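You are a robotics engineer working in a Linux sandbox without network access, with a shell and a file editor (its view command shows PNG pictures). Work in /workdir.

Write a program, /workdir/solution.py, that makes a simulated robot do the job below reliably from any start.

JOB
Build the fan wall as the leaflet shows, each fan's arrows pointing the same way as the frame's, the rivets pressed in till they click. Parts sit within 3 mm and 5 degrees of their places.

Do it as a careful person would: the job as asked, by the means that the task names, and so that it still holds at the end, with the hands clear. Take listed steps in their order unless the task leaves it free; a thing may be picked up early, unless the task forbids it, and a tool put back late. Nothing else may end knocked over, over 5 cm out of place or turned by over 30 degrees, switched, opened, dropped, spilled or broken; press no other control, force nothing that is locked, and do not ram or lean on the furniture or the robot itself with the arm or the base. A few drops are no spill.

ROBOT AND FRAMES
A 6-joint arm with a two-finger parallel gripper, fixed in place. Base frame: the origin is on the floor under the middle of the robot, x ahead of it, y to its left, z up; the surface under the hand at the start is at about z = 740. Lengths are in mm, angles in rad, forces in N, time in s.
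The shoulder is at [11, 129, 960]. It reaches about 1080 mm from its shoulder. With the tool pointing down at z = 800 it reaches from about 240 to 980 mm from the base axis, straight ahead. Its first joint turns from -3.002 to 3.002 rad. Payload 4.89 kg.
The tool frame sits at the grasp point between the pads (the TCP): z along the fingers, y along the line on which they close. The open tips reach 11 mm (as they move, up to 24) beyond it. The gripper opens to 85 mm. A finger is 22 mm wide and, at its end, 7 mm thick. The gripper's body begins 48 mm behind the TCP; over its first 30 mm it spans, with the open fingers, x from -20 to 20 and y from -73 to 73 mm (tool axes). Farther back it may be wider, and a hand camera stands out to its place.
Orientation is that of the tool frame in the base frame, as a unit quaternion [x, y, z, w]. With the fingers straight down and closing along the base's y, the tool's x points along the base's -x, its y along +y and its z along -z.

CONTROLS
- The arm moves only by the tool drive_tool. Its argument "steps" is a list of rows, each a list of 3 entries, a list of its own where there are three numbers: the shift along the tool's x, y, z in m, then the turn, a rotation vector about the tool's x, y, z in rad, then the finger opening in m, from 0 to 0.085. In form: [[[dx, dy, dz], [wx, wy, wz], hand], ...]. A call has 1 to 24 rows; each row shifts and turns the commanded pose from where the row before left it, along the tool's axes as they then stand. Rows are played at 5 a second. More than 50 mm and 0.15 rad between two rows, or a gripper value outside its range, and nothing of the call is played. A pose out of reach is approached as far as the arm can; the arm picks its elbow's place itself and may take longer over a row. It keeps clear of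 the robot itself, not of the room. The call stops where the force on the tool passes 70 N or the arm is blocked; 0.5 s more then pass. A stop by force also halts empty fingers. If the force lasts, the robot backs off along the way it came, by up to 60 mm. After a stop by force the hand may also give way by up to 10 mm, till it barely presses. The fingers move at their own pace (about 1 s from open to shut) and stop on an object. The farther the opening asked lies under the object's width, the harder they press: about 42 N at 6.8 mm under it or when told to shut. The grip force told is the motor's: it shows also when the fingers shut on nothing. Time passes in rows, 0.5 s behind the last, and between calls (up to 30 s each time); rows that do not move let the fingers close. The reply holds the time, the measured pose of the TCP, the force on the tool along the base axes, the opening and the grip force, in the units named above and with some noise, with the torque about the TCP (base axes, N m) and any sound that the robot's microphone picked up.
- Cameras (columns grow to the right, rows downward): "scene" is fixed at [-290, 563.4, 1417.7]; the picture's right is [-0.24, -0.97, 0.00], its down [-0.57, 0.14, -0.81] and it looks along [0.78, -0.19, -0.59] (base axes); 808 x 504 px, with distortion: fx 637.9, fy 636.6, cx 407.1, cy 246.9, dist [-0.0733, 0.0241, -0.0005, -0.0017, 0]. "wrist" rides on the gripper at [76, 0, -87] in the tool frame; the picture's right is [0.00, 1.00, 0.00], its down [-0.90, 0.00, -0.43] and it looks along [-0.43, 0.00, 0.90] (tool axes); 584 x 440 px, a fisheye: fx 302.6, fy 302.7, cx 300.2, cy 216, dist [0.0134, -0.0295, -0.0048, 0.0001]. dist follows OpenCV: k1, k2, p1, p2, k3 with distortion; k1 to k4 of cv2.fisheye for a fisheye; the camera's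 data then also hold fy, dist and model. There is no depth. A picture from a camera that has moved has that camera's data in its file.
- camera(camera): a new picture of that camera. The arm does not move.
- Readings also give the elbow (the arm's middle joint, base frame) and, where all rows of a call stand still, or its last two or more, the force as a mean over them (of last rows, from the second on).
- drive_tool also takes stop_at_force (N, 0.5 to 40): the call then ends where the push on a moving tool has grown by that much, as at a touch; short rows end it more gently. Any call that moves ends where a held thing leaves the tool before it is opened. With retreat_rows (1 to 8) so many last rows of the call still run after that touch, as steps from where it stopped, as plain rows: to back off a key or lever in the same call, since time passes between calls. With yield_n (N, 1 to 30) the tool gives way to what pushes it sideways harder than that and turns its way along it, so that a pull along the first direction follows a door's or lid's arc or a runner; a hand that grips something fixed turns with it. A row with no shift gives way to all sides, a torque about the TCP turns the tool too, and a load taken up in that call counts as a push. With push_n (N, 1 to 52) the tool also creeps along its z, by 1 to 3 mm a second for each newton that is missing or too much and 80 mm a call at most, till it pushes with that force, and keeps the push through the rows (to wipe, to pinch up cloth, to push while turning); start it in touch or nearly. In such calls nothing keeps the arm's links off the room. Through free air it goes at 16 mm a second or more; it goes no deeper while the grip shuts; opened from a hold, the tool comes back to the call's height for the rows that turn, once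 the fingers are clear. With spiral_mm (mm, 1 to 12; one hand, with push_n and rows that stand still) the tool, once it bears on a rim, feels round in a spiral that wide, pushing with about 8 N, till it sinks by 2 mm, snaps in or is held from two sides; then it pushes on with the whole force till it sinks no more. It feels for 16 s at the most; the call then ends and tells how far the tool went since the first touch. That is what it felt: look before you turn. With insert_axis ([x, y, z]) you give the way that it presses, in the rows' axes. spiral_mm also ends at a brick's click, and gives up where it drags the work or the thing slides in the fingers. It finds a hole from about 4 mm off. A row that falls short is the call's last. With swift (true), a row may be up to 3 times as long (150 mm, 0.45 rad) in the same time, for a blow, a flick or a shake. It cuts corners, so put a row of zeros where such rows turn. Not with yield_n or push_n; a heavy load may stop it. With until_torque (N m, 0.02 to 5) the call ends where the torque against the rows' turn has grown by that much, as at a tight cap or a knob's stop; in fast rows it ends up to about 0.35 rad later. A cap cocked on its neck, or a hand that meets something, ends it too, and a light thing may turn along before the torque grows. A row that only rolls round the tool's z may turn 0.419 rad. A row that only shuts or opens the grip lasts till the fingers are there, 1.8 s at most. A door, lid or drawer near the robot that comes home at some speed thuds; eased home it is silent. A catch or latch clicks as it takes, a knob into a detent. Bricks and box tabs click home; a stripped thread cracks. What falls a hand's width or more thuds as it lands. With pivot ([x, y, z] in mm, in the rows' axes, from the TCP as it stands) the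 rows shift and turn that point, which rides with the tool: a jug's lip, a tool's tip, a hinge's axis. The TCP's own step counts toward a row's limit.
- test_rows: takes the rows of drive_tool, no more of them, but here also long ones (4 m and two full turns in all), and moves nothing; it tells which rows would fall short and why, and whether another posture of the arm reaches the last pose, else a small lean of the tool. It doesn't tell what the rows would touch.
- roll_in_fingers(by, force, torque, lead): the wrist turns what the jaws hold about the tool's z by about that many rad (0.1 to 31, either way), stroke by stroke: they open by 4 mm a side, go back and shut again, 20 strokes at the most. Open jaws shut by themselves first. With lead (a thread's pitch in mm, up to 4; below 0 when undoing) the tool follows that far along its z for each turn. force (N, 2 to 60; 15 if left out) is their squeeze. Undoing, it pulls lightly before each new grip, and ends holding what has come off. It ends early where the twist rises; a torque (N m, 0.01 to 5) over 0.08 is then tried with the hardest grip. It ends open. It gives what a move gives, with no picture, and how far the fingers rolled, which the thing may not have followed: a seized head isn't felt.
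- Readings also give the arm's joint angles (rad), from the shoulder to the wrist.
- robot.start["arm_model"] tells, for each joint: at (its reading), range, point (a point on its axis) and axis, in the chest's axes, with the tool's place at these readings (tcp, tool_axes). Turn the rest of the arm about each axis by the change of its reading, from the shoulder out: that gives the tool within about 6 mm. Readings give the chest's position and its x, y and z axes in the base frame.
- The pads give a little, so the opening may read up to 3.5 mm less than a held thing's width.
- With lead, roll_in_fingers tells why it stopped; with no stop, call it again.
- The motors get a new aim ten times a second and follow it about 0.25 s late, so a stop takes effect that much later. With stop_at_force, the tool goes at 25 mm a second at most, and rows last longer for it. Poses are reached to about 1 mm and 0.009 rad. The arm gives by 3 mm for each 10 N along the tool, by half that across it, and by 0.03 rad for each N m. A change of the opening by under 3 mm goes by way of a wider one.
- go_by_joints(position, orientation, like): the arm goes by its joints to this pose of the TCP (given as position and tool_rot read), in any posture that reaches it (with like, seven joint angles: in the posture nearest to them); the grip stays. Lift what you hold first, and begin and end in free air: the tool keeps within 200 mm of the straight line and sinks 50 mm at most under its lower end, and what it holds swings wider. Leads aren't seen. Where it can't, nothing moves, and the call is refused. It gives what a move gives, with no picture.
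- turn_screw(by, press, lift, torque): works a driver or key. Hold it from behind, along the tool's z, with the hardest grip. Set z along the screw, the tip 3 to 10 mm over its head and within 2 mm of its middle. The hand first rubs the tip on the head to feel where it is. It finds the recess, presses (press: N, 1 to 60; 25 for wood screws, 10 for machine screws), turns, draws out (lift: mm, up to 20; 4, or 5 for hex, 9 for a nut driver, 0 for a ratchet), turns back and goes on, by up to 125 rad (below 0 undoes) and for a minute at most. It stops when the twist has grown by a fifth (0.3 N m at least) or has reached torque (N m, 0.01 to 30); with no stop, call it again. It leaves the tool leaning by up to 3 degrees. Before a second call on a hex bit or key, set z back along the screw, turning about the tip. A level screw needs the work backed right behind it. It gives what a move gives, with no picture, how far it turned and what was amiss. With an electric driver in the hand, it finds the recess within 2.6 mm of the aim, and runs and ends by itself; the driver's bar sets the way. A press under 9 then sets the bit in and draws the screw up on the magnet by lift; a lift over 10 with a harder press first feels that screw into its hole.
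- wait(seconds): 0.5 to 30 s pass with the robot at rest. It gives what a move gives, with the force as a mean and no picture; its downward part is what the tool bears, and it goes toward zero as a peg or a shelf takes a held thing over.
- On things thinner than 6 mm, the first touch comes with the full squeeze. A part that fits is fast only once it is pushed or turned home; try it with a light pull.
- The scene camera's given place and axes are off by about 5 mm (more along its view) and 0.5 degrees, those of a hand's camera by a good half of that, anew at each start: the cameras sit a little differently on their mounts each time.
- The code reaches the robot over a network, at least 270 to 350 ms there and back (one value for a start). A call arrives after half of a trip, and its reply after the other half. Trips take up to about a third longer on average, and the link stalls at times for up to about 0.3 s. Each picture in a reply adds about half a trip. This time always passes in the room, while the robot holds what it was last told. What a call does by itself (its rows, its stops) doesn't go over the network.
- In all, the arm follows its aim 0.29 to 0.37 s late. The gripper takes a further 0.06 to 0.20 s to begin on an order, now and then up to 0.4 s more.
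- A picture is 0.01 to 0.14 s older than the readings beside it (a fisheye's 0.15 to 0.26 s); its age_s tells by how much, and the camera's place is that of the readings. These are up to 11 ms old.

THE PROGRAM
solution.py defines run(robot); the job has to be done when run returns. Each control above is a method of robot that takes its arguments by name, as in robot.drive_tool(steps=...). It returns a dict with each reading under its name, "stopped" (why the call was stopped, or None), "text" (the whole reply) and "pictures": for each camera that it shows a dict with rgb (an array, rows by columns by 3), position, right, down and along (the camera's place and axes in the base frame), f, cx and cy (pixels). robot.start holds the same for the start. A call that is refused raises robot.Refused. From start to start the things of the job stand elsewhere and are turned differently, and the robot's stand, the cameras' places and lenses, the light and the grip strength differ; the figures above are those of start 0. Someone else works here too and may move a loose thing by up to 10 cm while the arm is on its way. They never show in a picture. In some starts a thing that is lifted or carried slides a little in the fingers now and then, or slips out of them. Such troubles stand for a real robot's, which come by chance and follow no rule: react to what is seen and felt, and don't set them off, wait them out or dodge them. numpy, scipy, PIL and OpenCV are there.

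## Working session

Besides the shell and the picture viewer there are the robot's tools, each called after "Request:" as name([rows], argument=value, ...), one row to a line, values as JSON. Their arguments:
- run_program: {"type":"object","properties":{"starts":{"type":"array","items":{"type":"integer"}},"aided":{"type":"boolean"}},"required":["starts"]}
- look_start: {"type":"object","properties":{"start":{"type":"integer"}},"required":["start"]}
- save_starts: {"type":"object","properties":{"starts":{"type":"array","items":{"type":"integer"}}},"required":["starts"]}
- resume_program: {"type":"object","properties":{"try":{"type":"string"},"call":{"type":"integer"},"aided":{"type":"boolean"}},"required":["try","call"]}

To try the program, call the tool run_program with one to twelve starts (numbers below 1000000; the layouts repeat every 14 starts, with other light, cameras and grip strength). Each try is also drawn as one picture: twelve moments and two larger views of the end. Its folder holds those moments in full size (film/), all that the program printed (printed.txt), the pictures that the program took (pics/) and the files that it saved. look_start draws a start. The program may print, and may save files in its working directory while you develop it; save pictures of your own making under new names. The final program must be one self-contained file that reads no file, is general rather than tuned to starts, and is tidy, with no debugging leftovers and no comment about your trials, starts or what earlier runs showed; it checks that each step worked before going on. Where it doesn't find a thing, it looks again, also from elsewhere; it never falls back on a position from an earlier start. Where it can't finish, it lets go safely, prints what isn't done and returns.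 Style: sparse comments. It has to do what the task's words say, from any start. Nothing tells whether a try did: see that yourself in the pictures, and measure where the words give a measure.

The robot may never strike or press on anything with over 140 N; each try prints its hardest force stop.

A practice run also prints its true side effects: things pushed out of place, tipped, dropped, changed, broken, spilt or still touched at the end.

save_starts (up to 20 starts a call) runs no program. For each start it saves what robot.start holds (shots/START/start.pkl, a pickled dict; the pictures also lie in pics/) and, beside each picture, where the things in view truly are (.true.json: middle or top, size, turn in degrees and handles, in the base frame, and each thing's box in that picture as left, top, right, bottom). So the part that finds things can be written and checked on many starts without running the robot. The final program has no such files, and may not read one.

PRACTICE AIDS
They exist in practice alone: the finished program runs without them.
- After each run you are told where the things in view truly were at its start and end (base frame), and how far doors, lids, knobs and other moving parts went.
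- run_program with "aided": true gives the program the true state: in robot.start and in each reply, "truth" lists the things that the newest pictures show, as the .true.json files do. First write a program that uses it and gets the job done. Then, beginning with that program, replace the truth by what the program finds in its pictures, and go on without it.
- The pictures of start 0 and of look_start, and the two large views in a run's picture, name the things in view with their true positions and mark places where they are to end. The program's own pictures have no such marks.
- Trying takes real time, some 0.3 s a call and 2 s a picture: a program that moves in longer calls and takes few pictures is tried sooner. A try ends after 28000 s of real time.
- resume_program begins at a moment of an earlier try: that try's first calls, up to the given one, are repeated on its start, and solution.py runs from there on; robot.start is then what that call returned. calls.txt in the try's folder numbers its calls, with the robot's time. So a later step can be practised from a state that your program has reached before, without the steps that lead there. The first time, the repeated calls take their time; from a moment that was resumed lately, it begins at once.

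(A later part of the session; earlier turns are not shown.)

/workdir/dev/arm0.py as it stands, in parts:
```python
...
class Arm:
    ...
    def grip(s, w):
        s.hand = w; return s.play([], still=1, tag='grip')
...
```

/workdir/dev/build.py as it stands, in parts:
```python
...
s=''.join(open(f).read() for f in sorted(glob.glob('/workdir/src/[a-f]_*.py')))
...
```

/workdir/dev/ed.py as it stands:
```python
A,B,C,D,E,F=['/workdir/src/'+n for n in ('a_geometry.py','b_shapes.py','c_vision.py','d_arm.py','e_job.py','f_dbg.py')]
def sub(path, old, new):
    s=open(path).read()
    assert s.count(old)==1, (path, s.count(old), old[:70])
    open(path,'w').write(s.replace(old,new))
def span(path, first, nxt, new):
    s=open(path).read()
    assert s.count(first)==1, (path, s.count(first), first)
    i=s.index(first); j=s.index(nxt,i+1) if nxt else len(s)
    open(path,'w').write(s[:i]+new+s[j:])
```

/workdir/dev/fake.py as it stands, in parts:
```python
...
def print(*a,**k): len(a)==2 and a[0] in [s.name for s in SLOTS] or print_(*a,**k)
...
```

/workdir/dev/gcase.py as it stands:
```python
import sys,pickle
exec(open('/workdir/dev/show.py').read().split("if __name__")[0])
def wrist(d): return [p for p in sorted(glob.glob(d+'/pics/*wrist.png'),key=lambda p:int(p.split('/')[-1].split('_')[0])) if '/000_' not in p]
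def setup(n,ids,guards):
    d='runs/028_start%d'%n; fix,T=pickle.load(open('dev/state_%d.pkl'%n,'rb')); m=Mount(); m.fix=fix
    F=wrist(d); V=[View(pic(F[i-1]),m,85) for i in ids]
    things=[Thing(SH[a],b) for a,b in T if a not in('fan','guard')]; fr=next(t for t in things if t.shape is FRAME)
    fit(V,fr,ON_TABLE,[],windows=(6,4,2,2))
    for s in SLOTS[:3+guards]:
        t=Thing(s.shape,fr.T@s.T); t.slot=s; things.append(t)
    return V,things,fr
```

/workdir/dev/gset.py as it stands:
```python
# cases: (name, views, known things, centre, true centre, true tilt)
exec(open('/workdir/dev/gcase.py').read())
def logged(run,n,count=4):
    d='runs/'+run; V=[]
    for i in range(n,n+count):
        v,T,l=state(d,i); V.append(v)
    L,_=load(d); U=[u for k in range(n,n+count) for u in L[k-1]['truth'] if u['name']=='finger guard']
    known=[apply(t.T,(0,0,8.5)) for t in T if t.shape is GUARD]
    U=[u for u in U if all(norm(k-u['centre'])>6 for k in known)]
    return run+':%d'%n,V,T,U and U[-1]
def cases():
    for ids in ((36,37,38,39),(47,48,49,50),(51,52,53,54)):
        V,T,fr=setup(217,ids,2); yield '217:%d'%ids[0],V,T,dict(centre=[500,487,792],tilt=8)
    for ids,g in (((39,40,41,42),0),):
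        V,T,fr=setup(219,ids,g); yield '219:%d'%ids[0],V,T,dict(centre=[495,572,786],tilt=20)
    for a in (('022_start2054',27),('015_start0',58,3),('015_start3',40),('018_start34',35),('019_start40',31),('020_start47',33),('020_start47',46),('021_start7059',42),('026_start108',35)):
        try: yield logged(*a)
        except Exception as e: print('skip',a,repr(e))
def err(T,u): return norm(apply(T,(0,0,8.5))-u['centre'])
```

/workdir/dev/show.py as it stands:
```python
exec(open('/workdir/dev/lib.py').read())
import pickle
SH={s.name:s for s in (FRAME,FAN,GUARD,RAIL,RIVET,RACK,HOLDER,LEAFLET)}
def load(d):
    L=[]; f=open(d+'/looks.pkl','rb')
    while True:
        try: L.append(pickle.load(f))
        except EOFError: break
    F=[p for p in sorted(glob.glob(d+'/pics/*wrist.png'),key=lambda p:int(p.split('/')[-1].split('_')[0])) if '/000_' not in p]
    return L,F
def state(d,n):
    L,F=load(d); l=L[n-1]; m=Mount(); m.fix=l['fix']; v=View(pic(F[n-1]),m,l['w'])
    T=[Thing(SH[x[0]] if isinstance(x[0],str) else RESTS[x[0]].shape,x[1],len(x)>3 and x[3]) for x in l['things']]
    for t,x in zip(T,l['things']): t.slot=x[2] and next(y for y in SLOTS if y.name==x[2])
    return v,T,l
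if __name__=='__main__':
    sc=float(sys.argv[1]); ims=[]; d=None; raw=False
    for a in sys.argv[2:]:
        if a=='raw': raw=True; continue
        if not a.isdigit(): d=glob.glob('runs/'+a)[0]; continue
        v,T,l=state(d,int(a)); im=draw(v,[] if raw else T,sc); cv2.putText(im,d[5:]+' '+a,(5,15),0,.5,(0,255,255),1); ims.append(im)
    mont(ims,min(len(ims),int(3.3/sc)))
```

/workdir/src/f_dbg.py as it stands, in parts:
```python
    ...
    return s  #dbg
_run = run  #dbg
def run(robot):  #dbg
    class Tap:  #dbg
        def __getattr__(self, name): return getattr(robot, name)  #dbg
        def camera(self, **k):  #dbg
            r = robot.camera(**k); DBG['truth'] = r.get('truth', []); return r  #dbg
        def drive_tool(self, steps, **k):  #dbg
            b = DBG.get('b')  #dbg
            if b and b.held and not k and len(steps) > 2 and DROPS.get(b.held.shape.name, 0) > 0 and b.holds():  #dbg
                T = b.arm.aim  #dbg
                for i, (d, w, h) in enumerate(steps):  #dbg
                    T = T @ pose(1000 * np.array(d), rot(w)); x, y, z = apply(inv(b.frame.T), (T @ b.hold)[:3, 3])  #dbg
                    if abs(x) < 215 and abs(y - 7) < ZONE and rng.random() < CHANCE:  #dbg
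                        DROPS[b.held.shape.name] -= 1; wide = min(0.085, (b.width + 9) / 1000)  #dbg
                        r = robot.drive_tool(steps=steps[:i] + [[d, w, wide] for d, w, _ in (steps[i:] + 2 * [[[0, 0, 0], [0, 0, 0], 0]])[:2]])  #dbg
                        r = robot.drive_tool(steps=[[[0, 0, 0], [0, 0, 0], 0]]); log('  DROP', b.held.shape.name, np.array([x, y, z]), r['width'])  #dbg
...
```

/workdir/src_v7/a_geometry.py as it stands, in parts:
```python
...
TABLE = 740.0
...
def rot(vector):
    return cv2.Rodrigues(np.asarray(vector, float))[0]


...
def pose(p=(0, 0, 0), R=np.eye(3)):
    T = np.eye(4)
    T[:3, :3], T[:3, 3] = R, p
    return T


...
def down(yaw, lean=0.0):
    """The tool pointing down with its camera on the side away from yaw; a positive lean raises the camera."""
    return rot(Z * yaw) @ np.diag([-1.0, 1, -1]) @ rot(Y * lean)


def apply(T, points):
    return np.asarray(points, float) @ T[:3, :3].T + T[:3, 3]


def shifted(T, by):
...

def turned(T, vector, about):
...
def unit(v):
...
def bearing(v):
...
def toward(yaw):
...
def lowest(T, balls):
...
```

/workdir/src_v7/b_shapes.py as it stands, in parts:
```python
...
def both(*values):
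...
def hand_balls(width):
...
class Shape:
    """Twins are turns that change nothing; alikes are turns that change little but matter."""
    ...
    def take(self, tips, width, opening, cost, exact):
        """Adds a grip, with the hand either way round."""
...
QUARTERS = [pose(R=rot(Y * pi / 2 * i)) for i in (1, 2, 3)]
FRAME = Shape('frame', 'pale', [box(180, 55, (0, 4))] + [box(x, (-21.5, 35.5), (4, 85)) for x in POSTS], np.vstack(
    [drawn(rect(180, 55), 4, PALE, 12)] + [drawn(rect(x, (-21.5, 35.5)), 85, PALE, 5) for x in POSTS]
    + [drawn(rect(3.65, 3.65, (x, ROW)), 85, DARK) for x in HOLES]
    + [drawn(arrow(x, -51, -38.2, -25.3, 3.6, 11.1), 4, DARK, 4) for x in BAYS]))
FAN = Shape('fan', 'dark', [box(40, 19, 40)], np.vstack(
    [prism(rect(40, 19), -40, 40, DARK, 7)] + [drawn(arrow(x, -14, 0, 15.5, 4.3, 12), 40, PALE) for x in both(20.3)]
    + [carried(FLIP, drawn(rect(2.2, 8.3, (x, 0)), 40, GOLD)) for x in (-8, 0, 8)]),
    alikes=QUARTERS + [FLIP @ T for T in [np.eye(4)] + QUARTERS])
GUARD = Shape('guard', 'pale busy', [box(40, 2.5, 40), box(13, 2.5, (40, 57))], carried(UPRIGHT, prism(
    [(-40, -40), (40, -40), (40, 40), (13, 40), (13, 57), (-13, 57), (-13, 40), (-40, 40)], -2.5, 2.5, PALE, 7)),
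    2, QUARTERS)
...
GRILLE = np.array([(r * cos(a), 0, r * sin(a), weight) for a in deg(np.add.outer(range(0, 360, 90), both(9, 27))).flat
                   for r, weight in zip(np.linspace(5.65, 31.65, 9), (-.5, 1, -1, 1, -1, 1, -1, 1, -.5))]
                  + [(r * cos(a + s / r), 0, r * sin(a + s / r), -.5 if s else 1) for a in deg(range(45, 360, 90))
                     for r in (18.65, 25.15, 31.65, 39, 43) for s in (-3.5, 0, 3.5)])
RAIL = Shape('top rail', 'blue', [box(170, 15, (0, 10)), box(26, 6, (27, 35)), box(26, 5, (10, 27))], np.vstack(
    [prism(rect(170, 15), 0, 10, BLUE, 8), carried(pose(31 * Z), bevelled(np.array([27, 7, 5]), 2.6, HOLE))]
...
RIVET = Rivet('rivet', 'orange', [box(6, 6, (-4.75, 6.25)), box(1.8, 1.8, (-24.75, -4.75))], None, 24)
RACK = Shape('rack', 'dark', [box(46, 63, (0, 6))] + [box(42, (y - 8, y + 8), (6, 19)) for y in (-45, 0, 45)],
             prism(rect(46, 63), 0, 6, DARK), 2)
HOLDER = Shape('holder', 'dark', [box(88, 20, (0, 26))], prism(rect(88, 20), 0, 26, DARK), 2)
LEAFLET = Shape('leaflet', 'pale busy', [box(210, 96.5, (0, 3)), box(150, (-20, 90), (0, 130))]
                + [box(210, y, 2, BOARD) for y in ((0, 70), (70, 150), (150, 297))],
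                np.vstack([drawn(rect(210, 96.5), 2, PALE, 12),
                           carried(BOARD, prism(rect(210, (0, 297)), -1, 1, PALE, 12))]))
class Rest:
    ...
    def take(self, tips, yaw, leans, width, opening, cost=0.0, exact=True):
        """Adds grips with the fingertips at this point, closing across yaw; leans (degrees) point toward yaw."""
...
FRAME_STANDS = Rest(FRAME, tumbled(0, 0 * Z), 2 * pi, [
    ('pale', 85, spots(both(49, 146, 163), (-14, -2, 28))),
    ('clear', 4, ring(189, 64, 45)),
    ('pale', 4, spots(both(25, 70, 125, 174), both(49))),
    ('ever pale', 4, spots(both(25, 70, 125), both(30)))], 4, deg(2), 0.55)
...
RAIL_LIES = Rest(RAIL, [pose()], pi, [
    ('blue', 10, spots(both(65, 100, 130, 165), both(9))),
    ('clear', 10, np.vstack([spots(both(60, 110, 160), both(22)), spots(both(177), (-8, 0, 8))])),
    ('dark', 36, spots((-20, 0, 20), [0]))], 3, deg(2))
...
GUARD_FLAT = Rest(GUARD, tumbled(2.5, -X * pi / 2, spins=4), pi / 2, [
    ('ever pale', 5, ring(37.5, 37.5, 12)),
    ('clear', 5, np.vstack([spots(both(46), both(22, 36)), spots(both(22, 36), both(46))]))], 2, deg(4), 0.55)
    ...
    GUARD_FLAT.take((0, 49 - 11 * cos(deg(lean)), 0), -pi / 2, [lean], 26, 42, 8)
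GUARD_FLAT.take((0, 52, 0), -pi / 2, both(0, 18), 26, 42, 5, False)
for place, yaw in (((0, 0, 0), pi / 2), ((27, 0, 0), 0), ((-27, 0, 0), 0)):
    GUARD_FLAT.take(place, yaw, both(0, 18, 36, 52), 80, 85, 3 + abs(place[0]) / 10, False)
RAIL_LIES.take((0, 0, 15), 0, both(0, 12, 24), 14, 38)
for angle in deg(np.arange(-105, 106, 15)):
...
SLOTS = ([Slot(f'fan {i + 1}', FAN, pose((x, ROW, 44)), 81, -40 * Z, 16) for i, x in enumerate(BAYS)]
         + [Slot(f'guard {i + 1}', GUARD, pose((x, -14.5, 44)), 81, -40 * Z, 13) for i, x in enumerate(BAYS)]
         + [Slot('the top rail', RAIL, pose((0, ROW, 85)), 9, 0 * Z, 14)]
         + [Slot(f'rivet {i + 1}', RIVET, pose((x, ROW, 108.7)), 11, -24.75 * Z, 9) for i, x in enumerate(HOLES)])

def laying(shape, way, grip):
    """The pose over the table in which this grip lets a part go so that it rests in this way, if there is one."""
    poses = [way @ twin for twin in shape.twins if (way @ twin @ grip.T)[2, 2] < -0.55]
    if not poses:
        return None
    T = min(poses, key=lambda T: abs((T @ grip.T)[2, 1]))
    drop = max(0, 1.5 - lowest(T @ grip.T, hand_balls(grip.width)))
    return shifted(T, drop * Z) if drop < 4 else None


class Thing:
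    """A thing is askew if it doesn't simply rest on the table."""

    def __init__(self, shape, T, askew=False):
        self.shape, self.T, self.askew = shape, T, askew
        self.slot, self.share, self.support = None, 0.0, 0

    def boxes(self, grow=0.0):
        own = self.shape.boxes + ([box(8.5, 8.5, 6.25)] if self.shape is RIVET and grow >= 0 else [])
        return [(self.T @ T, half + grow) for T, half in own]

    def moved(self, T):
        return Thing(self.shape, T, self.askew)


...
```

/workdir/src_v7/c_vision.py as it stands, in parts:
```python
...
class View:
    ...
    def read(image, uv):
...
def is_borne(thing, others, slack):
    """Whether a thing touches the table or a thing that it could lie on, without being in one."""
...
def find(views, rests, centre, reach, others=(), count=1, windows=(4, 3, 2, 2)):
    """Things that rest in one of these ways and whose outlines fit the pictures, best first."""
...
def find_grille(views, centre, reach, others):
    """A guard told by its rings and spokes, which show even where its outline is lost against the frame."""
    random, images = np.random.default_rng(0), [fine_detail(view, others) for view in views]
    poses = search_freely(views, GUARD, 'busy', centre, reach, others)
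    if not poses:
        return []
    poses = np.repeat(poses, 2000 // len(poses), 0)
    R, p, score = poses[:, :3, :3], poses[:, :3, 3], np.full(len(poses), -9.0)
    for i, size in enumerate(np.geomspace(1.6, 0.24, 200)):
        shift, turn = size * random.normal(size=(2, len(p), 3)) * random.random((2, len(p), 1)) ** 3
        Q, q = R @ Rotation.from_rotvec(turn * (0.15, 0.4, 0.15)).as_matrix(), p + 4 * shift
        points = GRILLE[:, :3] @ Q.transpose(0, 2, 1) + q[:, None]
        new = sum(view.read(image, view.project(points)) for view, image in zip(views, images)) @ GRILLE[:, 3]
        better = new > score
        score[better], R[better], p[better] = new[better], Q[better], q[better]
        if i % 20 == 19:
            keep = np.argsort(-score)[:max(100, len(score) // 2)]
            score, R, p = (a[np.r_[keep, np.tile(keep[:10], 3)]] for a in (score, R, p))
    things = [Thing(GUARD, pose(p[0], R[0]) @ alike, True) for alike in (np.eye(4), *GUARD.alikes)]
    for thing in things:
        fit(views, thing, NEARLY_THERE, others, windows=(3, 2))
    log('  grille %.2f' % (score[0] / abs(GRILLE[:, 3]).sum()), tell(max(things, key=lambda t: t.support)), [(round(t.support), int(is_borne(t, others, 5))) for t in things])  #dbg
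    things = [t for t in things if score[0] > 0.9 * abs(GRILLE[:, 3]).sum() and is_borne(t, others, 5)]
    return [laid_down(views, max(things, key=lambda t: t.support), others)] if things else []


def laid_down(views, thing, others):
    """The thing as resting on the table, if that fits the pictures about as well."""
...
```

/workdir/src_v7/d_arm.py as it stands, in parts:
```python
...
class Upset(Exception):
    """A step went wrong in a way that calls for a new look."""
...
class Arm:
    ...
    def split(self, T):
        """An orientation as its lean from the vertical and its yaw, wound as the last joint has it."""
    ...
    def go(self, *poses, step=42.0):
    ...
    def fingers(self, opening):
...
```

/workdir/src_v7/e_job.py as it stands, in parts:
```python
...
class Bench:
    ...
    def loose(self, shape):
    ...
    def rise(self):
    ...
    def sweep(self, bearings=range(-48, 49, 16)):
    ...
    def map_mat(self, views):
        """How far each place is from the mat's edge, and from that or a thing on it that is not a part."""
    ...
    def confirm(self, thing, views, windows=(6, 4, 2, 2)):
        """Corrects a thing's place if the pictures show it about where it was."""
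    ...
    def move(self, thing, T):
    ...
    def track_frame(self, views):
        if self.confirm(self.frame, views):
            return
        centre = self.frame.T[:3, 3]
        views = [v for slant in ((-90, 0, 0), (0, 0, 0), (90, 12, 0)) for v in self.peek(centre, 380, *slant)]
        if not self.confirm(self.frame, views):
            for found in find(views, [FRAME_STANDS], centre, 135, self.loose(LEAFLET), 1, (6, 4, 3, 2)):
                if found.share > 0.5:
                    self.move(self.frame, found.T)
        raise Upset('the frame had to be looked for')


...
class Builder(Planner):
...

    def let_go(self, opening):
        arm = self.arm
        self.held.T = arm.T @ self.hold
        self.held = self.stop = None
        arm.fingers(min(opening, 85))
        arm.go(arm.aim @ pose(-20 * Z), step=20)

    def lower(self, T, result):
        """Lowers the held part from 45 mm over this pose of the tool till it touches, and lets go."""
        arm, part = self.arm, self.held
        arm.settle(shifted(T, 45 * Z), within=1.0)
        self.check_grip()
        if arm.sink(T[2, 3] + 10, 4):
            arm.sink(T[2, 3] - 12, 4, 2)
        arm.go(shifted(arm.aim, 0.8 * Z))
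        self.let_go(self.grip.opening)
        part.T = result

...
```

View /workdir/v/a.png

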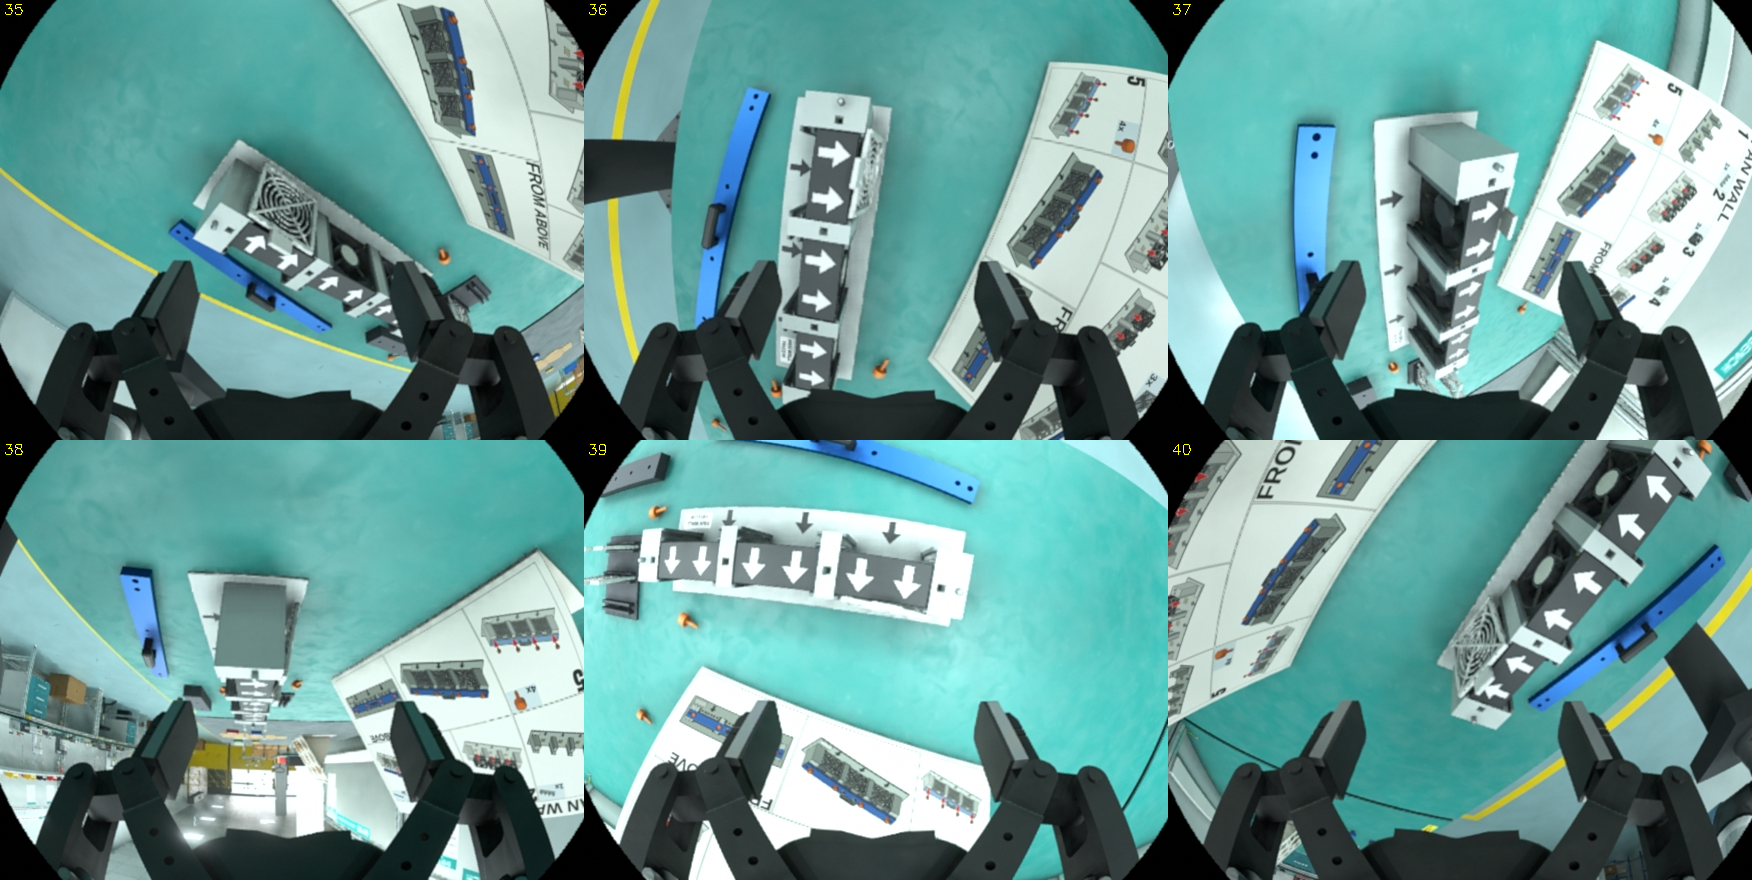

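```bash
cd /workdir; cat > /tmp/e1.py <<'EOF'
exec(open('dev/ed.py').read())
sub(B, "RAIL = Shape(", """# Poses in the frame of a guard that leans on its front or its back.
LEANING = np.array([pose((x, y + side * (2.5 + 40 * sin(lean)), 4 + 40 * cos(lean)), rot(X * side * lean))
                    for y, side in ((-21.5, -1), (35.5, 1)) for x in range(-180, 181, 5)
                    for lean in deg([3, 8, 14, 20, 27, 35])])
RAIL = Shape(""")
sub(C, """    if not poses:
        return []
    poses = np.repeat(poses, 2000 // len(poses), 0)
""", """    frames = [t.T @ LEANING for t in others if t.shape is FRAME]
    poses = np.concatenate([np.repeat(np.reshape(poses, (-1, 4, 4)), 60, 0), *frames, *frames])
""")
sub(C, """    things = [t for t in things if score[0] > 0.9 * abs(GRILLE[:, 3]).sum() and is_borne(t, others, 5)]
    return [laid_down(views, max(things, key=lambda t: t.support), others)] if things else []
""", """    things = [t for t in things if t.share > 0.42 and is_borne(t, others, 5)]
    if score[0] < 0.8 * abs(GRILLE[:, 3]).sum() or not things:
        return []
    return [laid_down(views, max(things, key=lambda t: t.support), others)]
""")
EOF
python /tmp/e1.py
cat > dev/gtry.py <<'EOF'
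exec(open('/workdir/dev/gset.py').read())
def log(*a): print('   ',*a)
def tell(t): return '%s q%.2f tilt %.0f'%(apply(t.T,(0,0,8.5)).round(),t.share,np.degrees(np.arccos(t.T[2,2])))
def more():
    for a in (('029_start219',27),('029_start219',35),('029_start219',43),('029_start219',61),('029_start219',67)):
        yield logged(*a,6)
    for r in (217,230,233):
        L=open('runs/029_start%d/log.txt'%r).read().split('\n'); n=0
        for l in L:
            if l.startswith('  look'): n=int(l.split()[1])
            if l.startswith('  grille') and float(l.split()[1])<2.5: yield logged('029_start%d'%r,n-5,6)
import itertools
for name,V,T,u in itertools.chain(more(),cases()):
    if not u: print(name,'no truth'); continue
    t0=time.time(); c=np.r_[u['centre'][:2],740]+(20,-15,0)
    print(name,u['centre'],u['tilt'])
    f=find_grille(V,c,260,T)
    print('   ->',[round(err(t.T,u),1) for t in f],'%.0fs'%(time.time()-t0))
EOF
timeout 570 python dev/gtry.py
```

```text
029_start219:27 [483.0, 585.0, 787.0] 18
      grille 3.43 [483. 585. 786.] q0.69 tilt 18 [(25, 1), (29, 0), (34, 1), (146, 1)]
   -> [np.float64(0.9)] 28s
029_start219:35 [478.0, 582.0, 792.0] 9
      grille 1.98 [478. 581. 792.] q0.63 tilt 9 [(59, 1), (-8, 1), (-2, 0), (-12, 1)]
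   -> [np.float64(0.7)] 23s
029_start219:43 [478.0, 582.0, 792.0] 9
      grille 0.70 [775. 297. 752.] q0.10 tilt 80 [(-185, 0), (-164, 0), (-187, 0), (-208, 0)]
   -> [] 22s
029_start219:61 [478.0, 582.0, 792.0] 9
      grille 1.81 [478. 581. 792.] q0.59 tilt 8 [(31, 1), (-35, 1), (16, 0), (2, 1)]
   -> [np.float64(0.9)] 24s
029_start219:67 [478.0, 582.0, 792.0] 9
      grille 1.91 [478. 581. 792.] q0.55 tilt 8 [(21, 1), (-39, 1), (18, 0), (-13, 1)]
   -> [np.float64(0.6)] 22s
029_start217:35 [441.0, 671.0, 782.0] 31
      grille 3.49 [442. 671. 783.] q0.71 tilt 31 [(129, 1), (55, 1), (48, 0), (38, 1)]
   -> [np.float64(1.5)] 23s
029_start217:42 [441.0, 671.0, 782.0] 31
      grille 3.68 [442. 671. 783.] q0.70 tilt 31 [(40, 1), (123, 1), (43, 1), (38, 0)]
   -> [np.float64(1.2)] 21s
029_start217:49 [441.0, 671.0, 782.0] 31
      grille 3.56 [442. 671. 783.] q0.70 tilt 31 [(120, 1), (53, 1), (58, 0), (51, 1)]
   -> [np.float64(1.5)] 18s
029_start217:66 [361.0, 626.0, 792.0] 10
      grille 2.27 [362. 625. 792.] q0.71 tilt 10 [(126, 1), (15, 1), (59, 0), (8, 1)]
   -> [np.float64(1.5)] 16s
029_start230:27 [826.0, 140.0, 780.0] 90
      grille 0.52 [827. 137. 786.] q0.21 tilt 14 [(-152, 1), (-146, 1), (-194, 1), (-161, 0)]
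   -> [] 17s
029_start230:46 [662.0, 426.0, 792.0] 10
      grille 2.01 [661. 426. 792.] q0.71 tilt 10 [(121, 1), (20, 1), (77, 0), (25, 1)]
   -> [np.float64(0.7)] 20s
029_start230:54 [661.0, 424.0, 792.0] 6
      grille 1.92 [660. 424. 792.] q0.76 tilt 6 [(22, 1), (85, 0), (26, 1), (133, 1)]
   -> [np.float64(0.8)] 20s
029_start233:27 [644.0, 419.0, 792.0] 9
      grille 1.51 [645. 419. 793.] q0.70 tilt 9 [(107, 1), (4, 1), (33, 0), (-20, 1)]
   -> [np.float64(1.5)] 23s
029_start233:35 [633.0, 424.0, 792.0] 5
      grille 1.60 [634. 424. 793.] q0.77 tilt 4 [(94, 0), (40, 1), (139, 1), (53, 1)]
   -> [np.float64(1.3)] 21s
217:36 [500, 487, 792] 8
      grille 2.73 [501. 487. 793.] q0.68 tilt 9 [(87, 1), (2, 1), (65, 0), (7, 1)]
   -> [np.float64(0.9)] 17s
217:47 [500, 487, 792] 8
      grille 2.54 [501. 487. 793.] q0.66 tilt 9 [(79, 1), (-14, 1), (28, 0), (-26, 1)]
   -> [np.float64(1.0)] 18s
217:51 [500, 487, 792] 8
      grille 2.47 [501. 487. 793.] q0.58 tilt 10 [(35, 1), (-25, 1), (9, 0), (-49, 1)]
   -> [np.float64(1.0)] 15s
219:39 [495, 572, 786] 20
      grille 1.03 [496. 571. 786.] q0.70 tilt 22 [(72, 1), (30, 1), (30, 0), (24, 1)]
   -> [np.float64(1.1)] 16s
022_start2054:27 [614.0, 428.0, 791.0] 17
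      grille 0.64 [618. 422. 784.] q0.16 tilt 167 [(-103, 1), (-93, 1), (-118, 1), (-126, 1)]
   -> [] 16s
015_start0:58 [471.0, 298.0, 752.0] 90
      grille 2.95 [472. 298. 754.] q0.88 tilt 90 [(60, 1), (50, 1), (65, 1), (124, 1)]
   -> [np.float64(2.3)] 16s
015_start3:40 [777.0, 217.0, 756.0] 89
      grille 3.00 [777. 217. 756.] q0.79 tilt 88 [(74, 1), (145, 1), (87, 1), (108, 1)]
   -> [np.float64(0.4)] 15s
018_start34:35 [565.0, 275.0, 750.0] 82
      grille 3.57 [566. 275. 750.] q0.85 tilt 82 [(84, 1), (78, 1), (110, 1), (184, 1)]
   -> [np.float64(0.9)] 16s
019_start40:31 [806.0, 311.0, 794.0] 6
      grille 0.45 [731. 201. 766.] q0.07 tilt 96 [(-180, 1), (-190, 1), (-179, 1), (-185, 1)]
   -> [] 16s
020_start47:33 [439.0, 610.0, 745.0] 92
      grille 4.46 [439. 611. 745.] q0.65 tilt 93 [(9, 1), (0, 1), (74, 1), (-7, 1)]
   -> [np.float64(0.6)] 14s
020_start47:46 [736.0, 330.0, 794.0] 4
      grille 0.22 [624. 556. 785.] q0.02 tilt 76 [(-85, 1), (-93, 1), (-86, 1), (-81, 1)]
   -> [] 13s
021_start7059:42 [769.0, 546.0, 742.0] 90
      grille 3.49 [768. 547. 743.] q0.86 tilt 90 [(122, 1), (104, 1), (134, 1), (187, 1)]
   -> [np.float64(0.8)] 15s
026_start108:35 [789.0, 247.0, 794.0] 0
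      grille 0.36 [584. 336. 774.] q0.20 tilt 159 [(-128, 1), (-67, 1), (-62, 0), (-92, 1)]
   -> [] 14s
```

```bash
cd /workdir; cat > /tmp/e2.py <<'EOF'
exec(open('dev/ed.py').read())
sub(E, """        if not self.confirm(self.frame, views):
            for found in find(views, [FRAME_STANDS], centre, 135, self.loose(LEAFLET), 1, (6, 4, 3, 2)):
                if found.share > 0.5:
                    self.move(self.frame, found.T)
        raise Upset('the frame had to be looked for')
""", """        if not self.confirm(self.frame, views):
            for found in find(views, [FRAME_STANDS], centre, 135, self.loose(LEAFLET), 1, (6, 4, 3, 2)):
                if found.share > 0.5:
                    self.move(self.frame, found.T)
            raise Upset('the frame had to be looked for')
""")
sub(B, """GUARD_FLAT.take((0, 52, 0)""", """for side, angle in product(deg([0, 90, 180, 270]), deg([0, *both(25, 45)])):
    ahead, rim = rot(Y * (side + angle)) @ -Z, rot(Y * side) @ (40 * np.sign(angle), 0, 40) * 0.6
    GUARD.take(pose(rim, np.c_[np.cross(Y, ahead), Y, ahead]), 5, 24, 6, False)
GUARD_FLAT.take((0, 52, 0)""")
EOF
grep -n "frame had" -B25 runs/029_start233/log.txt | sed -n 1,60p | cut -c1-170
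```

```text
484-    2  at [490.8, 587.1, 841.0] err [0.4, 0.4, 0.2] [-5.7, 2.2, -1.3] F [-0.3, -0.2, 0.2] M [2.0, -2.0, 1.0] w 42.0
485-    1  at [490.0, 585.9, 841.3] err [0.0, -0.2, 0.7] [-5.7, 2.2, -1.3] F [0.5, -0.9, 1.0] M [0.0, 0.0, -3.0] w 42.0
486-  grasp 25.8 26
487-    5 {'stop_at_force': 25} at [490.2, 586.2, 861.2] err [0.2, 0.1, 0.6] [-5.7, 2.2, -1.3] F [-0.2, -0.3, 0.2] M [-2.0, 0.0, 4.0] w 25.8
488-== guard 1
489-  carry 6 heights [92, 113, 112, 112, 115, 117] to [399.7, 493.7, 955.8]
490-    9  at [400.3, 494.8, 955.9] err [0.6, 1.0, 0.1] [-1.4, 0.5, -0.1] F [-0.7, 0.1, -0.5] M [-1.0, 0.0, 0.0] w 25.8
491-    2  at [400.3, 494.8, 955.9] err [0.5, 1.0, 0.1] [-3.2, -0.2, 0.6] F [0.4, -0.8, -0.8] M [1.0, 2.0, 0.0] w 25.8
492-  look 68 t 826.8 w 25.8
493-  hold guard(askew 0) q0.84 [383.5, 477.4, 905.0] truth[-0.5, -0.0, 1.1] tilt 1 shift [-0.1, 0.0, 1.2] -2
494-  confirm frame(0) q0.00 [522.9, 478.6, 787.6] truth[0.1, -0.2, -0.5] tilt 0 moved 0.0 
495-  carry 23 heights [117, 114, 85, 57, 37, 36, 36, 33, 33, 34, 34, 36, 39, 40, 44, 47, 51, 74, 104, 133, 159, 185, 185] to [446.6, 552.6, 997.1]
496-    24  at [446.0, 552.3, 997.9] err [-0.6, -0.3, 0.9] [-5.7, 4.6, 3.8] F [-1.3, 0.1, -1.1] M [0.0, 2.0, -1.0] w 25.8
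497-    1  at [446.8, 552.3, 997.8] err [0.3, -0.3, 0.7] [-5.7, 4.7, 3.8] F [0.6, 0.2, -0.6] M [0.0, 0.0, 1.0] w 25.8
498-    2  at [446.8, 552.3, 997.8] err [0.3, -0.3, 0.7] [-5.7, 4.7, 3.8] F [0.4, 0.3, -0.7] M [-3.0, 0.0, -1.0] w 25.8
499-  look 69 t 837.4 w 25.8
500-  carry 16 heights [185, 184, 157, 130, 111, 110, 105, 87, 81, 93, 110, 111, 130, 156, 184, 185] to [449.1, 402.3, 997.1]
501-    18  at [449.8, 402.6, 997.0] err [0.7, 0.3, -0.1] [1.8, -0.6, -5.4] F [0.9, 0.4, -0.4] M [4.0, -1.0, -3.0] w 25.8
502-    2  at [449.8, 402.7, 996.8] err [0.7, 0.4, -0.3] [1.2, -1.4, 3.4] F [0.2, -0.7, 0.3] M [2.0, -3.0, 0.0] w 25.8
503-  look 70 t 845.6 w 25.8
504-  carry 17 heights [185, 185, 158, 132, 112, 112, 112, 112, 112, 112, 112, 112, 112, 123, 149, 174, 173] to [562.3, 366.5, 991.5]
505-    19  at [561.3, 366.3, 991.4] err [-1.0, -0.1, -0.1] [-3.8, 5.6, -4.8] F [-0.8, -0.7, -0.1] M [0.0, 2.0, 5.0] w 25.8
506-    2  at [561.3, 366.4, 991.3] err [-1.0, -0.1, -0.2] [-3.8, 5.7, -4.8] F [-0.7, 0.2, -1.4] M [3.0, 0.0, 2.0] w 25.8
507-  look 71 t 854.0 w 25.8
508-  confirm frame(0) q0.99 [522.8, 478.5, 787.6] truth[0.2, -0.2, -0.5] tilt 0 moved 0.1 
509:!! the frame had to be looked for
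510-== guard 1
511-  carry 27 heights [173, 173, 147, 121, 98, 72, 48, 37, 37, 38, 37, 36, 36, 35, 35, 35, 34, 34, 33, 33, 36, 36, 36, 58, 86, 114, 117] to [399.8, 493.9, 956.1]
512-    24  at [401.5, 481.8, 883.4] err [-0.5, 0.0, -0.3] [-3.0, -0.7, -1.3] F [0.1, 0.5, -0.4] M [1.0, 2.0, 2.0] w 25.8
513-    5  at [399.8, 494.7, 956.7] err [0.0, 0.8, 0.6] [0.1, 1.3, 3.6] F [0.7, -0.3, 0.0] M [0.0, -2.0, -5.0] w 25.8
514-    2  at [399.9, 494.6, 956.6] err [0.1, 0.7, 0.5] [1.1, 1.7, 1.2] F [-0.3, -0.2, 0.2] M [1.0, 0.0, 2.0] w 25.8
515-  look 72 t 865.7 w 25.8
516-  hold guard(askew 0) q0.78 [382.8, 477.5, 905.3] truth[0.3, -0.1, 0.7] tilt 0 shift [-0.0, 0.1, 0.8] -2
517-  confirm frame(0) q0.00 [522.8, 478.5, 787.6] truth[0.2, -0.2, -0.5] tilt 0 moved 0.0 
518-  carry 23 heights [117, 114, 85, 58, 37, 36, 36, 33, 33, 34, 34, 36, 39, 40, 44, 47, 51, 74, 104, 133, 159, 185, 185] to [446.5, 552.5, 997.1]
519-    24  at [446.4, 551.6, 997.7] err [-0.1, -0.9, 0.7] [-3.3, -0.9, 0.0] F [-0.1, 0.0, -0.4] M [-1.0, 2.0, 0.0] w 25.8
520-    1  at [446.6, 551.6, 997.7] err [0.1, -1.0, 0.7] [0.5, -2.4, 0.5] F [1.1, -0.6, -0.8] M [1.0, 1.0, 1.0] w 25.8
521-    2  at [446.6, 551.6, 997.7] err [0.1, -1.0, 0.7] [0.5, -2.4, 0.5] F [-0.5, 0.4, 0.2] M [4.0, -1.0, 0.0] w 25.8
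522-  look 73 t 876.4 w 25.8
523-  carry 16 heights [185, 184, 156, 129, 111, 110, 105, 87, 81, 93, 110, 111, 129, 156, 184, 185] to [449.0, 402.2, 997.1]
524-    18  at [449.1, 402.3, 995.9] err [0.1, 0.1, -1.2] [3.0, -4.6, -1.2] F [0.1, 0.0, -0.2] M [-1.0, 1.0, 0.0] w 25.8
525-    2  at [449.1, 402.4, 996.9] err [0.1, 0.2, -0.1] [2.3, -2.8, -1.1] F [0.2, -0.5, 0.3] M [-1.0, -1.0, 3.0] w 25.8
526-  look 74 t 884.6 w 25.8
527-  carry 17 heights [185, 184, 158, 132, 112, 112, 112, 112, 112, 112, 112, 112, 112, 123, 148, 174, 173] to [562.2, 366.4, 991.5]
528-    19  at [561.7, 366.9, 991.8] err [-0.5, 0.5, 0.4] [-2.6, 2.7, -3.4] F [0.2, 0.4, 0.1] M [4.0, 0.0, -2.0] w 25.8
529-    2  at [561.6, 367.0, 991.6] err [-0.5, 0.6, 0.1] [-2.6, 2.8, -3.4] F [0.6, -0.2, -0.1] M [2.0, 0.0, 4.0] w 25.8
530-  look 75 t 893.1 w 25.8
531-  confirm frame(0) q0.98 [522.8, 478.6, 787.6] truth[0.2, -0.2, -0.5] tilt 0 moved 0.1 
532:!! the frame had to be looked for
533-== guard 1
534-  carry 27 heights [173, 173, 147, 121, 98, 72, 48, 37, 37, 38, 37, 36, 36, 35, 35, 35, 34, 34, 33, 33, 36, 36, 36, 58, 86, 114, 117] to [399.9, 494.0, 956.1]
535-    24  at [402.1, 481.9, 883.8] err [0.2, 0.1, 0.0] [2.5, -1.7, 4.0] F [0.1, -0.7, 0.1] M [3.0, 1.0, -2.0] w 25.8
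536-    5  at [400.4, 494.7, 955.6] err [0.6, 0.7, -0.5] [4.7, -1.4, 0.0] F [-0.1, 0.2, 0.2] M [-5.0, -1.0, -2.0] w 25.8
537-    2  at [400.4, 494.7, 955.7] err [0.6, 0.7, -0.4] [3.7, -1.8, 2.4] F [-1.0, -0.3, 0.0] M [-3.0, -1.0, 1.0] w 25.8
538-  look 76 t 904.6 w 25.8
539-  hold guard(askew 0) q0.81 [383.3, 477.4, 904.9] truth[-0.3, -0.0, 0.2] tilt 0 shift [0.3, 0.0, 0.8] 2
540-  confirm frame(0) q0.00 [522.8, 478.6, 787.6] truth[0.2, -0.2, -0.5] tilt 0 moved 0.0 
541-  carry 23 heights [117, 114, 85, 58, 37, 36, 36, 33, 33, 34, 34, 36, 39, 40, 44, 47, 51, 74, 103, 133, 159, 185, 185] to [446.5, 552.6, 997.1]
542-    24  at [446.3, 554.0, 997.1] err [-0.2, 1.4, 0.1] [-5.5, 4.5, 1.9] F [-0.2, -0.7, -0.4] M [0.0, 0.0, -1.0] w 25.8
543-    1  at [446.4, 552.6, 996.6] err [-0.0, 0.0, -0.4] [2.6, 3.4, 2.7] F [0.4, -0.5, -0.2] M [-1.0, -2.0, 2.0] w 25.8
```

```bash
cd /workdir; cat > /tmp/e2.py <<'EOF'
exec(open('dev/ed.py').read())
sub(E, """                    self.move(self.frame, found.T)
        raise Upset('the frame had to be looked for')
""", """                    self.move(self.frame, found.T)
            raise Upset('the frame had to be looked for')
""")
sub(B, """RAIL_LIES.take((0, 0, 15)""", """for side, angle in product([np.eye(4)] + QUARTERS, deg([0, *both(15, 30)])):
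    GUARD.take(side @ pose(23 * Z, down(0, angle)), 5, 24, 5, False)
    for y in (0, -8, 8):
        GUARD.take(side @ pose((0, y, 28), down(pi / 2, angle)) @ pose(11 * Z), 80, 85, 7 + abs(y) / 4, False)
RAIL_LIES.take((0, 0, 15)""")
span(B, "def laying(", "class Thing", '''def laying(shape, way, grip):
    """The pose over the table in which this grip lets a part go so that it rests in this way, if there is one."""
    poses = [way @ twin for twin in shape.twins if (way @ twin @ grip.T)[2, 2] < -0.55]
    if poses:
        T = min(poses, key=lambda T: abs((T @ grip.T)[2, 1]))
        drop = max(0, 1.5 - lowest(T @ grip.T, hand_balls(grip.width)))
        return shifted(T, drop * Z) if drop < 4 else None
    if shape is not GUARD:
        return None
    # A guard that is let go at a slant, with its far edge on the mat, lies down by itself.
    T = min((way @ twin for twin in shape.twins), key=lambda T: (T @ grip.T)[2, 2])
    ahead = (T @ grip.T)[:3, 2]
    T = turned(T, unit(np.cross(Z, ahead)) * (np.arccos(-ahead[2]) - deg(48)), 40 * ahead)
    return shifted(T, -lowest(T, shape.balls) * Z)


''')
sub(E, """    def let_go(self, opening):""", """    def let_go(self, opening, back=20):""")
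sub(E, "arm.go(arm.aim @ pose(-20 * Z), step=20)", "arm.go(arm.aim @ pose(-back * Z), step=20)")
sub(E, """        self.let_go(self.grip.opening)
        part.T = result""", """        self.let_go(self.grip.opening, 34)
        part.T = result""")
EOF
python /tmp/e2.py; cat > /tmp/t.py <<'EOF'
exec(open('/workdir/dev/show.py').read().split("if __name__")[0])
print(len(GUARD.grips))
for g in GUARD.grips[::9]:
    T=laying(GUARD,GUARD_FLAT.T,g)
    print(g.width,g.exact,g.T[:3,2].round(2),None if T is None else ((T@g.T)[:3,2].round(2),T[:3,3].round(),round(lowest(T@g.T,hand_balls(g.opening)))))
EOF
python /tmp/t.py; grep -n "no guard\|look 66\|look 60" runs/029_start219/log.txt | head; sed -n '/^ *\(29[0-9]\|3[0-9][0-9]\)/p' runs/029_start219/calls.txt | awk 'NR%6==0' | cut -c1-100
```

```text
282
5 True [ 0.  0. -1.] (array([ 0.  , -0.74, -0.67]), array([  0., -12.,  28.]), 44)
5 True [ 0.34 -0.   -0.94] (array([-0.25, -0.7 , -0.67]), array([ -4., -11.,  35.]), 51)
26 True [-0.    0.71 -0.71] (array([-0.  , -0.71, -0.71]), array([0., 0., 2.]), 4)
26 False [ 0.  1. -0.] (array([ 0.,  0., -1.]), array([0., 0., 2.]), 4)
26 False [-0.   -0.95 -0.31] (array([ 0.  , -0.31, -0.95]), array([0., 0., 2.]), 4)
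80 False [-0.   -0.95 -0.31] (array([ 0.  , -0.31, -0.95]), array([0., 0., 2.]), 5)
80 False [0.   0.81 0.59] (array([ 0.  ,  0.59, -0.81]), array([0., 0., 2.]), 5)
80 False [0.   0.62 0.79] None
80 False [ 0.31 -0.95 -0.  ] (array([-0.31,  0.  , -0.95]), array([0., 0., 2.]), 5)
80 False [ 0.59 -0.81  0.  ] (array([-0.59,  0.  , -0.81]), array([0., 0., 2.]), 5)
80 False [ 0.79  0.62 -0.  ] (array([ 0.79, -0.  , -0.62]), array([0., 0., 2.]), 4)
80 False [-0.31  0.95 -0.  ] (array([-0.31,  0.  , -0.95]), array([0., 0., 2.]), 5)
80 False [ 0.59 -0.81  0.  ] (array([-0.59,  0.  , -0.81]), array([0., 0., 2.]), 5)
80 False [ 0.79 -0.62  0.  ] (array([-0.79,  0.  , -0.62]), array([0., 0., 2.]), 4)
80 False [ 0.  0. -1.] (array([ 0.  , -0.74, -0.67]), array([  0., -12.,  28.]), 40)
80 False [ 0.    0.26 -0.97] (array([ 0.  , -0.74, -0.67]), array([  0., -10.,  20.]), 6)
80 False [-0.   -0.26 -0.97] (array([ 0.  , -0.74, -0.67]), array([  0., -10.,  20.]), 12)
80 False [-0.   -0.5  -0.87] (array([ 0.  , -0.74, -0.67]), array([ 0., -5., 10.]), -10)
5 False [-1.  0. -0.] (array([-0.74, -0.  , -0.67]), array([-12.,  -0.,  28.]), 31)
80 False [-1.  0. -0.] (array([-0.74, -0.  , -0.67]), array([-12.,  -0.,  28.]), 26)
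5 False [ 0.97 -0.   -0.26] (array([-0.72, -0.19, -0.67]), array([-12.,  -3.,  33.]), 36)
80 False [ 0.97 -0.26 -0.  ] (array([-0.74, -0.  , -0.67]), array([-10.,  -0.,  20.]), 13)
80 False [-0.97 -0.26 -0.  ] (array([ 0.74, -0.  , -0.67]), array([10., -0., 20.]), 6)
80 False [-0.97 -0.26 -0.  ] (array([ 0.74, -0.  , -0.67]), array([10., -0., 20.]), 27)
80 False [ 0.87 -0.5  -0.  ] (array([-0.74, -0.  , -0.67]), array([-5., -0., 10.]), 3)
80 False [ 0.87 -0.5  -0.  ] (array([-0.74, -0.  , -0.67]), array([-5., -0., 10.]), -18)
80 False [-0.87 -0.5  -0.  ] (array([ 0.74,  0.  , -0.67]), array([ 5.,  0., 10.]), -18)
5 False [-0.  0.  1.] (array([-0.  ,  0.74, -0.67]), array([-0., 12., 39.]), 42)
5 False [ 0.26 -0.    0.97] (array([-0.19,  0.72, -0.67]), array([-3., 12., 40.]), 42)
80 False [ 0.   -0.26  0.97] (array([-0.  ,  0.74, -0.67]), array([-0., 10., 27.]), 21)
80 False [-0.    0.5   0.87] (array([-0.  ,  0.74, -0.67]), array([-0.,  5., 14.]), 7)
80 False [-0.    0.5   0.87] (array([-0.  ,  0.74, -0.67]), array([-0.,  5., 14.]), -15)
459:  look 60 t 810.8 w 38.8
462:!! no guard can be taken
490:  look 66 t 863.3 w 84.7
499:!! no guard can be taken
535:!! no guard can be taken
571:!! no guard can be taken
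295 640.9 s camera
301 650.2 s drive_tool
307 661.8 s drive_tool
313 677.9 s drive_tool
319 687.3 s drive_tool
325 696.5 s drive_tool
331 707.4 s drive_tool
337 747.5 s drive_tool
343 756.9 s drive_tool
349 766.0 s drive_tool
355 780.0 s drive_tool
361 792.0 s drive_tool
367 806.2 s drive_tool
373 814.5 s drive_tool
379 828.6 s drive_tool
385 838.9 s drive_tool
391 847.5 s drive_tool
397 860.6 s drive_tool
```

```bash
cd /workdir; cat > /tmp/e3.py <<'EOF'
exec(open('dev/ed.py').read())
span(B, "def laying(", "class Thing", '''def laying(shape, way, grip):
    """The pose over the table in which this grip lets a part go so that it rests in this way, if there is one."""
    poses = sorted((way @ twin for twin in shape.twins), key=lambda T: (T @ grip.T)[2, 2])
    ahead = (poses[0] @ grip.T)[:3, 2]
    if ahead[2] < -0.55:
        T = min((T for T in poses if (T @ grip.T)[2, 2] < -0.55), key=lambda T: abs((T @ grip.T)[2, 1]))
    elif shape is GUARD:  # let go at a slant, with its far edge on the mat, it lies down by itself
        T = turned(poses[0], unit(np.cross(Z, ahead)) * (np.arccos(-ahead[2]) - deg(48)), 40 * ahead)
        T = shifted(T, -lowest(T, shape.balls) * Z)
    else:
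        return None
    drop = max(0, 1.5 - lowest(T @ grip.T, hand_balls(grip.width)))
    return shifted(T, drop * Z) if drop < 4 else None


''')
sub(F, "_run = run  #dbg\n", """_run = run  #dbg
def preload(self):  #dbg
    import pickle  #dbg
    l = pickle.loads(bytes.fromhex(RESUME)); SH = {s.name: s for s in (FRAME, FAN, GUARD, RAIL, RIVET, RACK, HOLDER, LEAFLET)}  #dbg
    self.things = [Thing(SH[x[0]], np.array(x[1]), x[3]) for x in l['things']]; self.mount.fix = np.array(l['fix'])  #dbg
    for t, x in zip(self.things, l['things']): t.slot = x[2] and next(y for y in SLOTS if y.name == x[2])  #dbg
    self.frame = self.loose(FRAME)[0]; self.ahead = bearing(self.frame.T[:3, 3] - self.arm.base)  #dbg
    self.middle = (self.arm.base + 720 * toward(self.ahead)) * (1, 1, 0) + TABLE * Z  #dbg
    self.arm.opening = self.arm.width; self.rise(); self.arm.fingers(85); self.map_mat(self.sweep()); self.mishap = self.frame.T[:3, 3]  #dbg
    ms = self.make_sure; done = [t for t in self.things if t.slot]  #dbg
    self.make_sure = lambda part: None if part in done else ms(part)  #dbg
    return True  #dbg
RESUME = None  #dbg
if RESUME: Builder.survey = preload  #dbg
""")
EOF
python /tmp/e3.py; cat > dev/resume.py <<'EOF'
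# usage: resume.py RUN LOOK | resume.py off
import sys,re,pickle,glob
F='/workdir/src/f_dbg.py'; s=open(F).read(); h='None'
if sys.argv[1]!='off':
    d=glob.glob('/workdir/runs/'+sys.argv[1])[0]; f=open(d+'/looks.pkl','rb')
    for i in range(int(sys.argv[2])): l=pickle.load(f)
    h=repr(pickle.dumps(dict(fix=l['fix'].tolist(),things=[(a,b.tolist(),c,e) for a,b,c,e in l['things']])).hex())
    cams=[x for x in open(d+'/calls.txt') if 'camera' in x]
    print('call',cams[int(sys.argv[2])], [(a,c) for a,b,c,e in l['things']])
open(F,'w').write(re.sub(r'^RESUME = .*$','RESUME = %s  #dbg'%h,s,flags=re.M))
EOF
python dev/resume.py 029_start219 62; sed -i "s/^DROPS, ZONE, CHANCE = .*/DROPS, ZONE, CHANCE = {}, 75, 0.25; del SLOTS[6:]  #dbg/" src/f_dbg.py; python dev/build.py
```

```text
call 384 836.0 s camera
 [('leaflet', None), ('frame', None), ('top rail', None), ('fan', 'fan 2'), ('fan', 'fan 3'), ('fan', 'fan 1'), ('rack', None), ('holder', None), ('rivet', None), ('rivet', None), ('rivet', None), ('guard', 'guard 1'), ('guard', None), ('rivet', None)]
1970 lines
```

Request:
resume_program(try="029_start219", call=384, aided=true)

```text
start 219: the program ran to its end; ended at 1547 s after 339 calls; force stops 0; side effects: none; picture: runs/030_start219/film.png
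truly, at the start (base frame, mm): fan frame middle [522.0, 479.0, 787.0], turned -45.0 degrees; bay fan middle [393.0, 677.0, 780.0], turned 25.0 degrees; finger guard middle [728.0, 264.0, 794.0], turned -47.0 degrees; bay fan middle [249.0, 675.0, 780.0], turned 168.0 degrees; finger guard middle [760.0, 295.0, 794.0], turned -47.0 degrees; bay fan middle [395.0, 841.0, 780.0], turned 160.0 degrees; finger guard middle [793.0, 325.0, 794.0], turned -47.0 degrees; top rail middle [412.0, 394.0, 758.0], turned 124.0 degrees; push rivet middle [690.0, 444.0, 748.0], turned 27.0 degrees; push rivet middle [665.0, 85.0, 748.0], turned -82.0 degrees; push rivet middle [889.0, 484.0, 748.0], turned 21.0 degrees; push rivet middle [639.0, 284.0, 748.0], turned 55.0 degrees
truly, at the end (base frame, mm): fan frame middle [522.0, 480.0, 787.0], turned -45.0 degrees; bay fan middle [600.0, 419.0, 784.0], turned -45.0 degrees; finger guard middle [442.0, 538.0, 792.0], turned -45.0 degrees; bay fan middle [462.0, 557.0, 784.0], turned -45.0 degrees; finger guard middle [512.0, 469.0, 792.0], turned -45.0 degrees; bay fan middle [530.0, 488.0, 784.0], turned -45.0 degrees; finger guard middle [581.0, 400.0, 792.0], turned -45.0 degrees; top rail middle [412.0, 394.0, 758.0], turned 124.0 degrees; push rivet middle [713.0, 420.0, 755.0], turned 44.0 degrees; push rivet middle [665.0, 85.0, 748.0], turned -82.0 degrees; push rivet middle [889.0, 484.0, 748.0], turned 21.0 degrees; push rivet middle [639.0, 284.0, 748.0], turned 55.0 degrees; leaflet middle [685.0, 727.0, 873.0], turned -57.0 degrees; guard rack middle [760.0, 294.0, 749.0], turned -47.0 degrees; rivet holder middle [661.0, 166.0, 753.0], turned -45.0 degrees
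guard 3 the guard has slipped out
guard 3 stopped in row 1: the held thing left th
guard 3 stopped in row 15: the held thing left t
```

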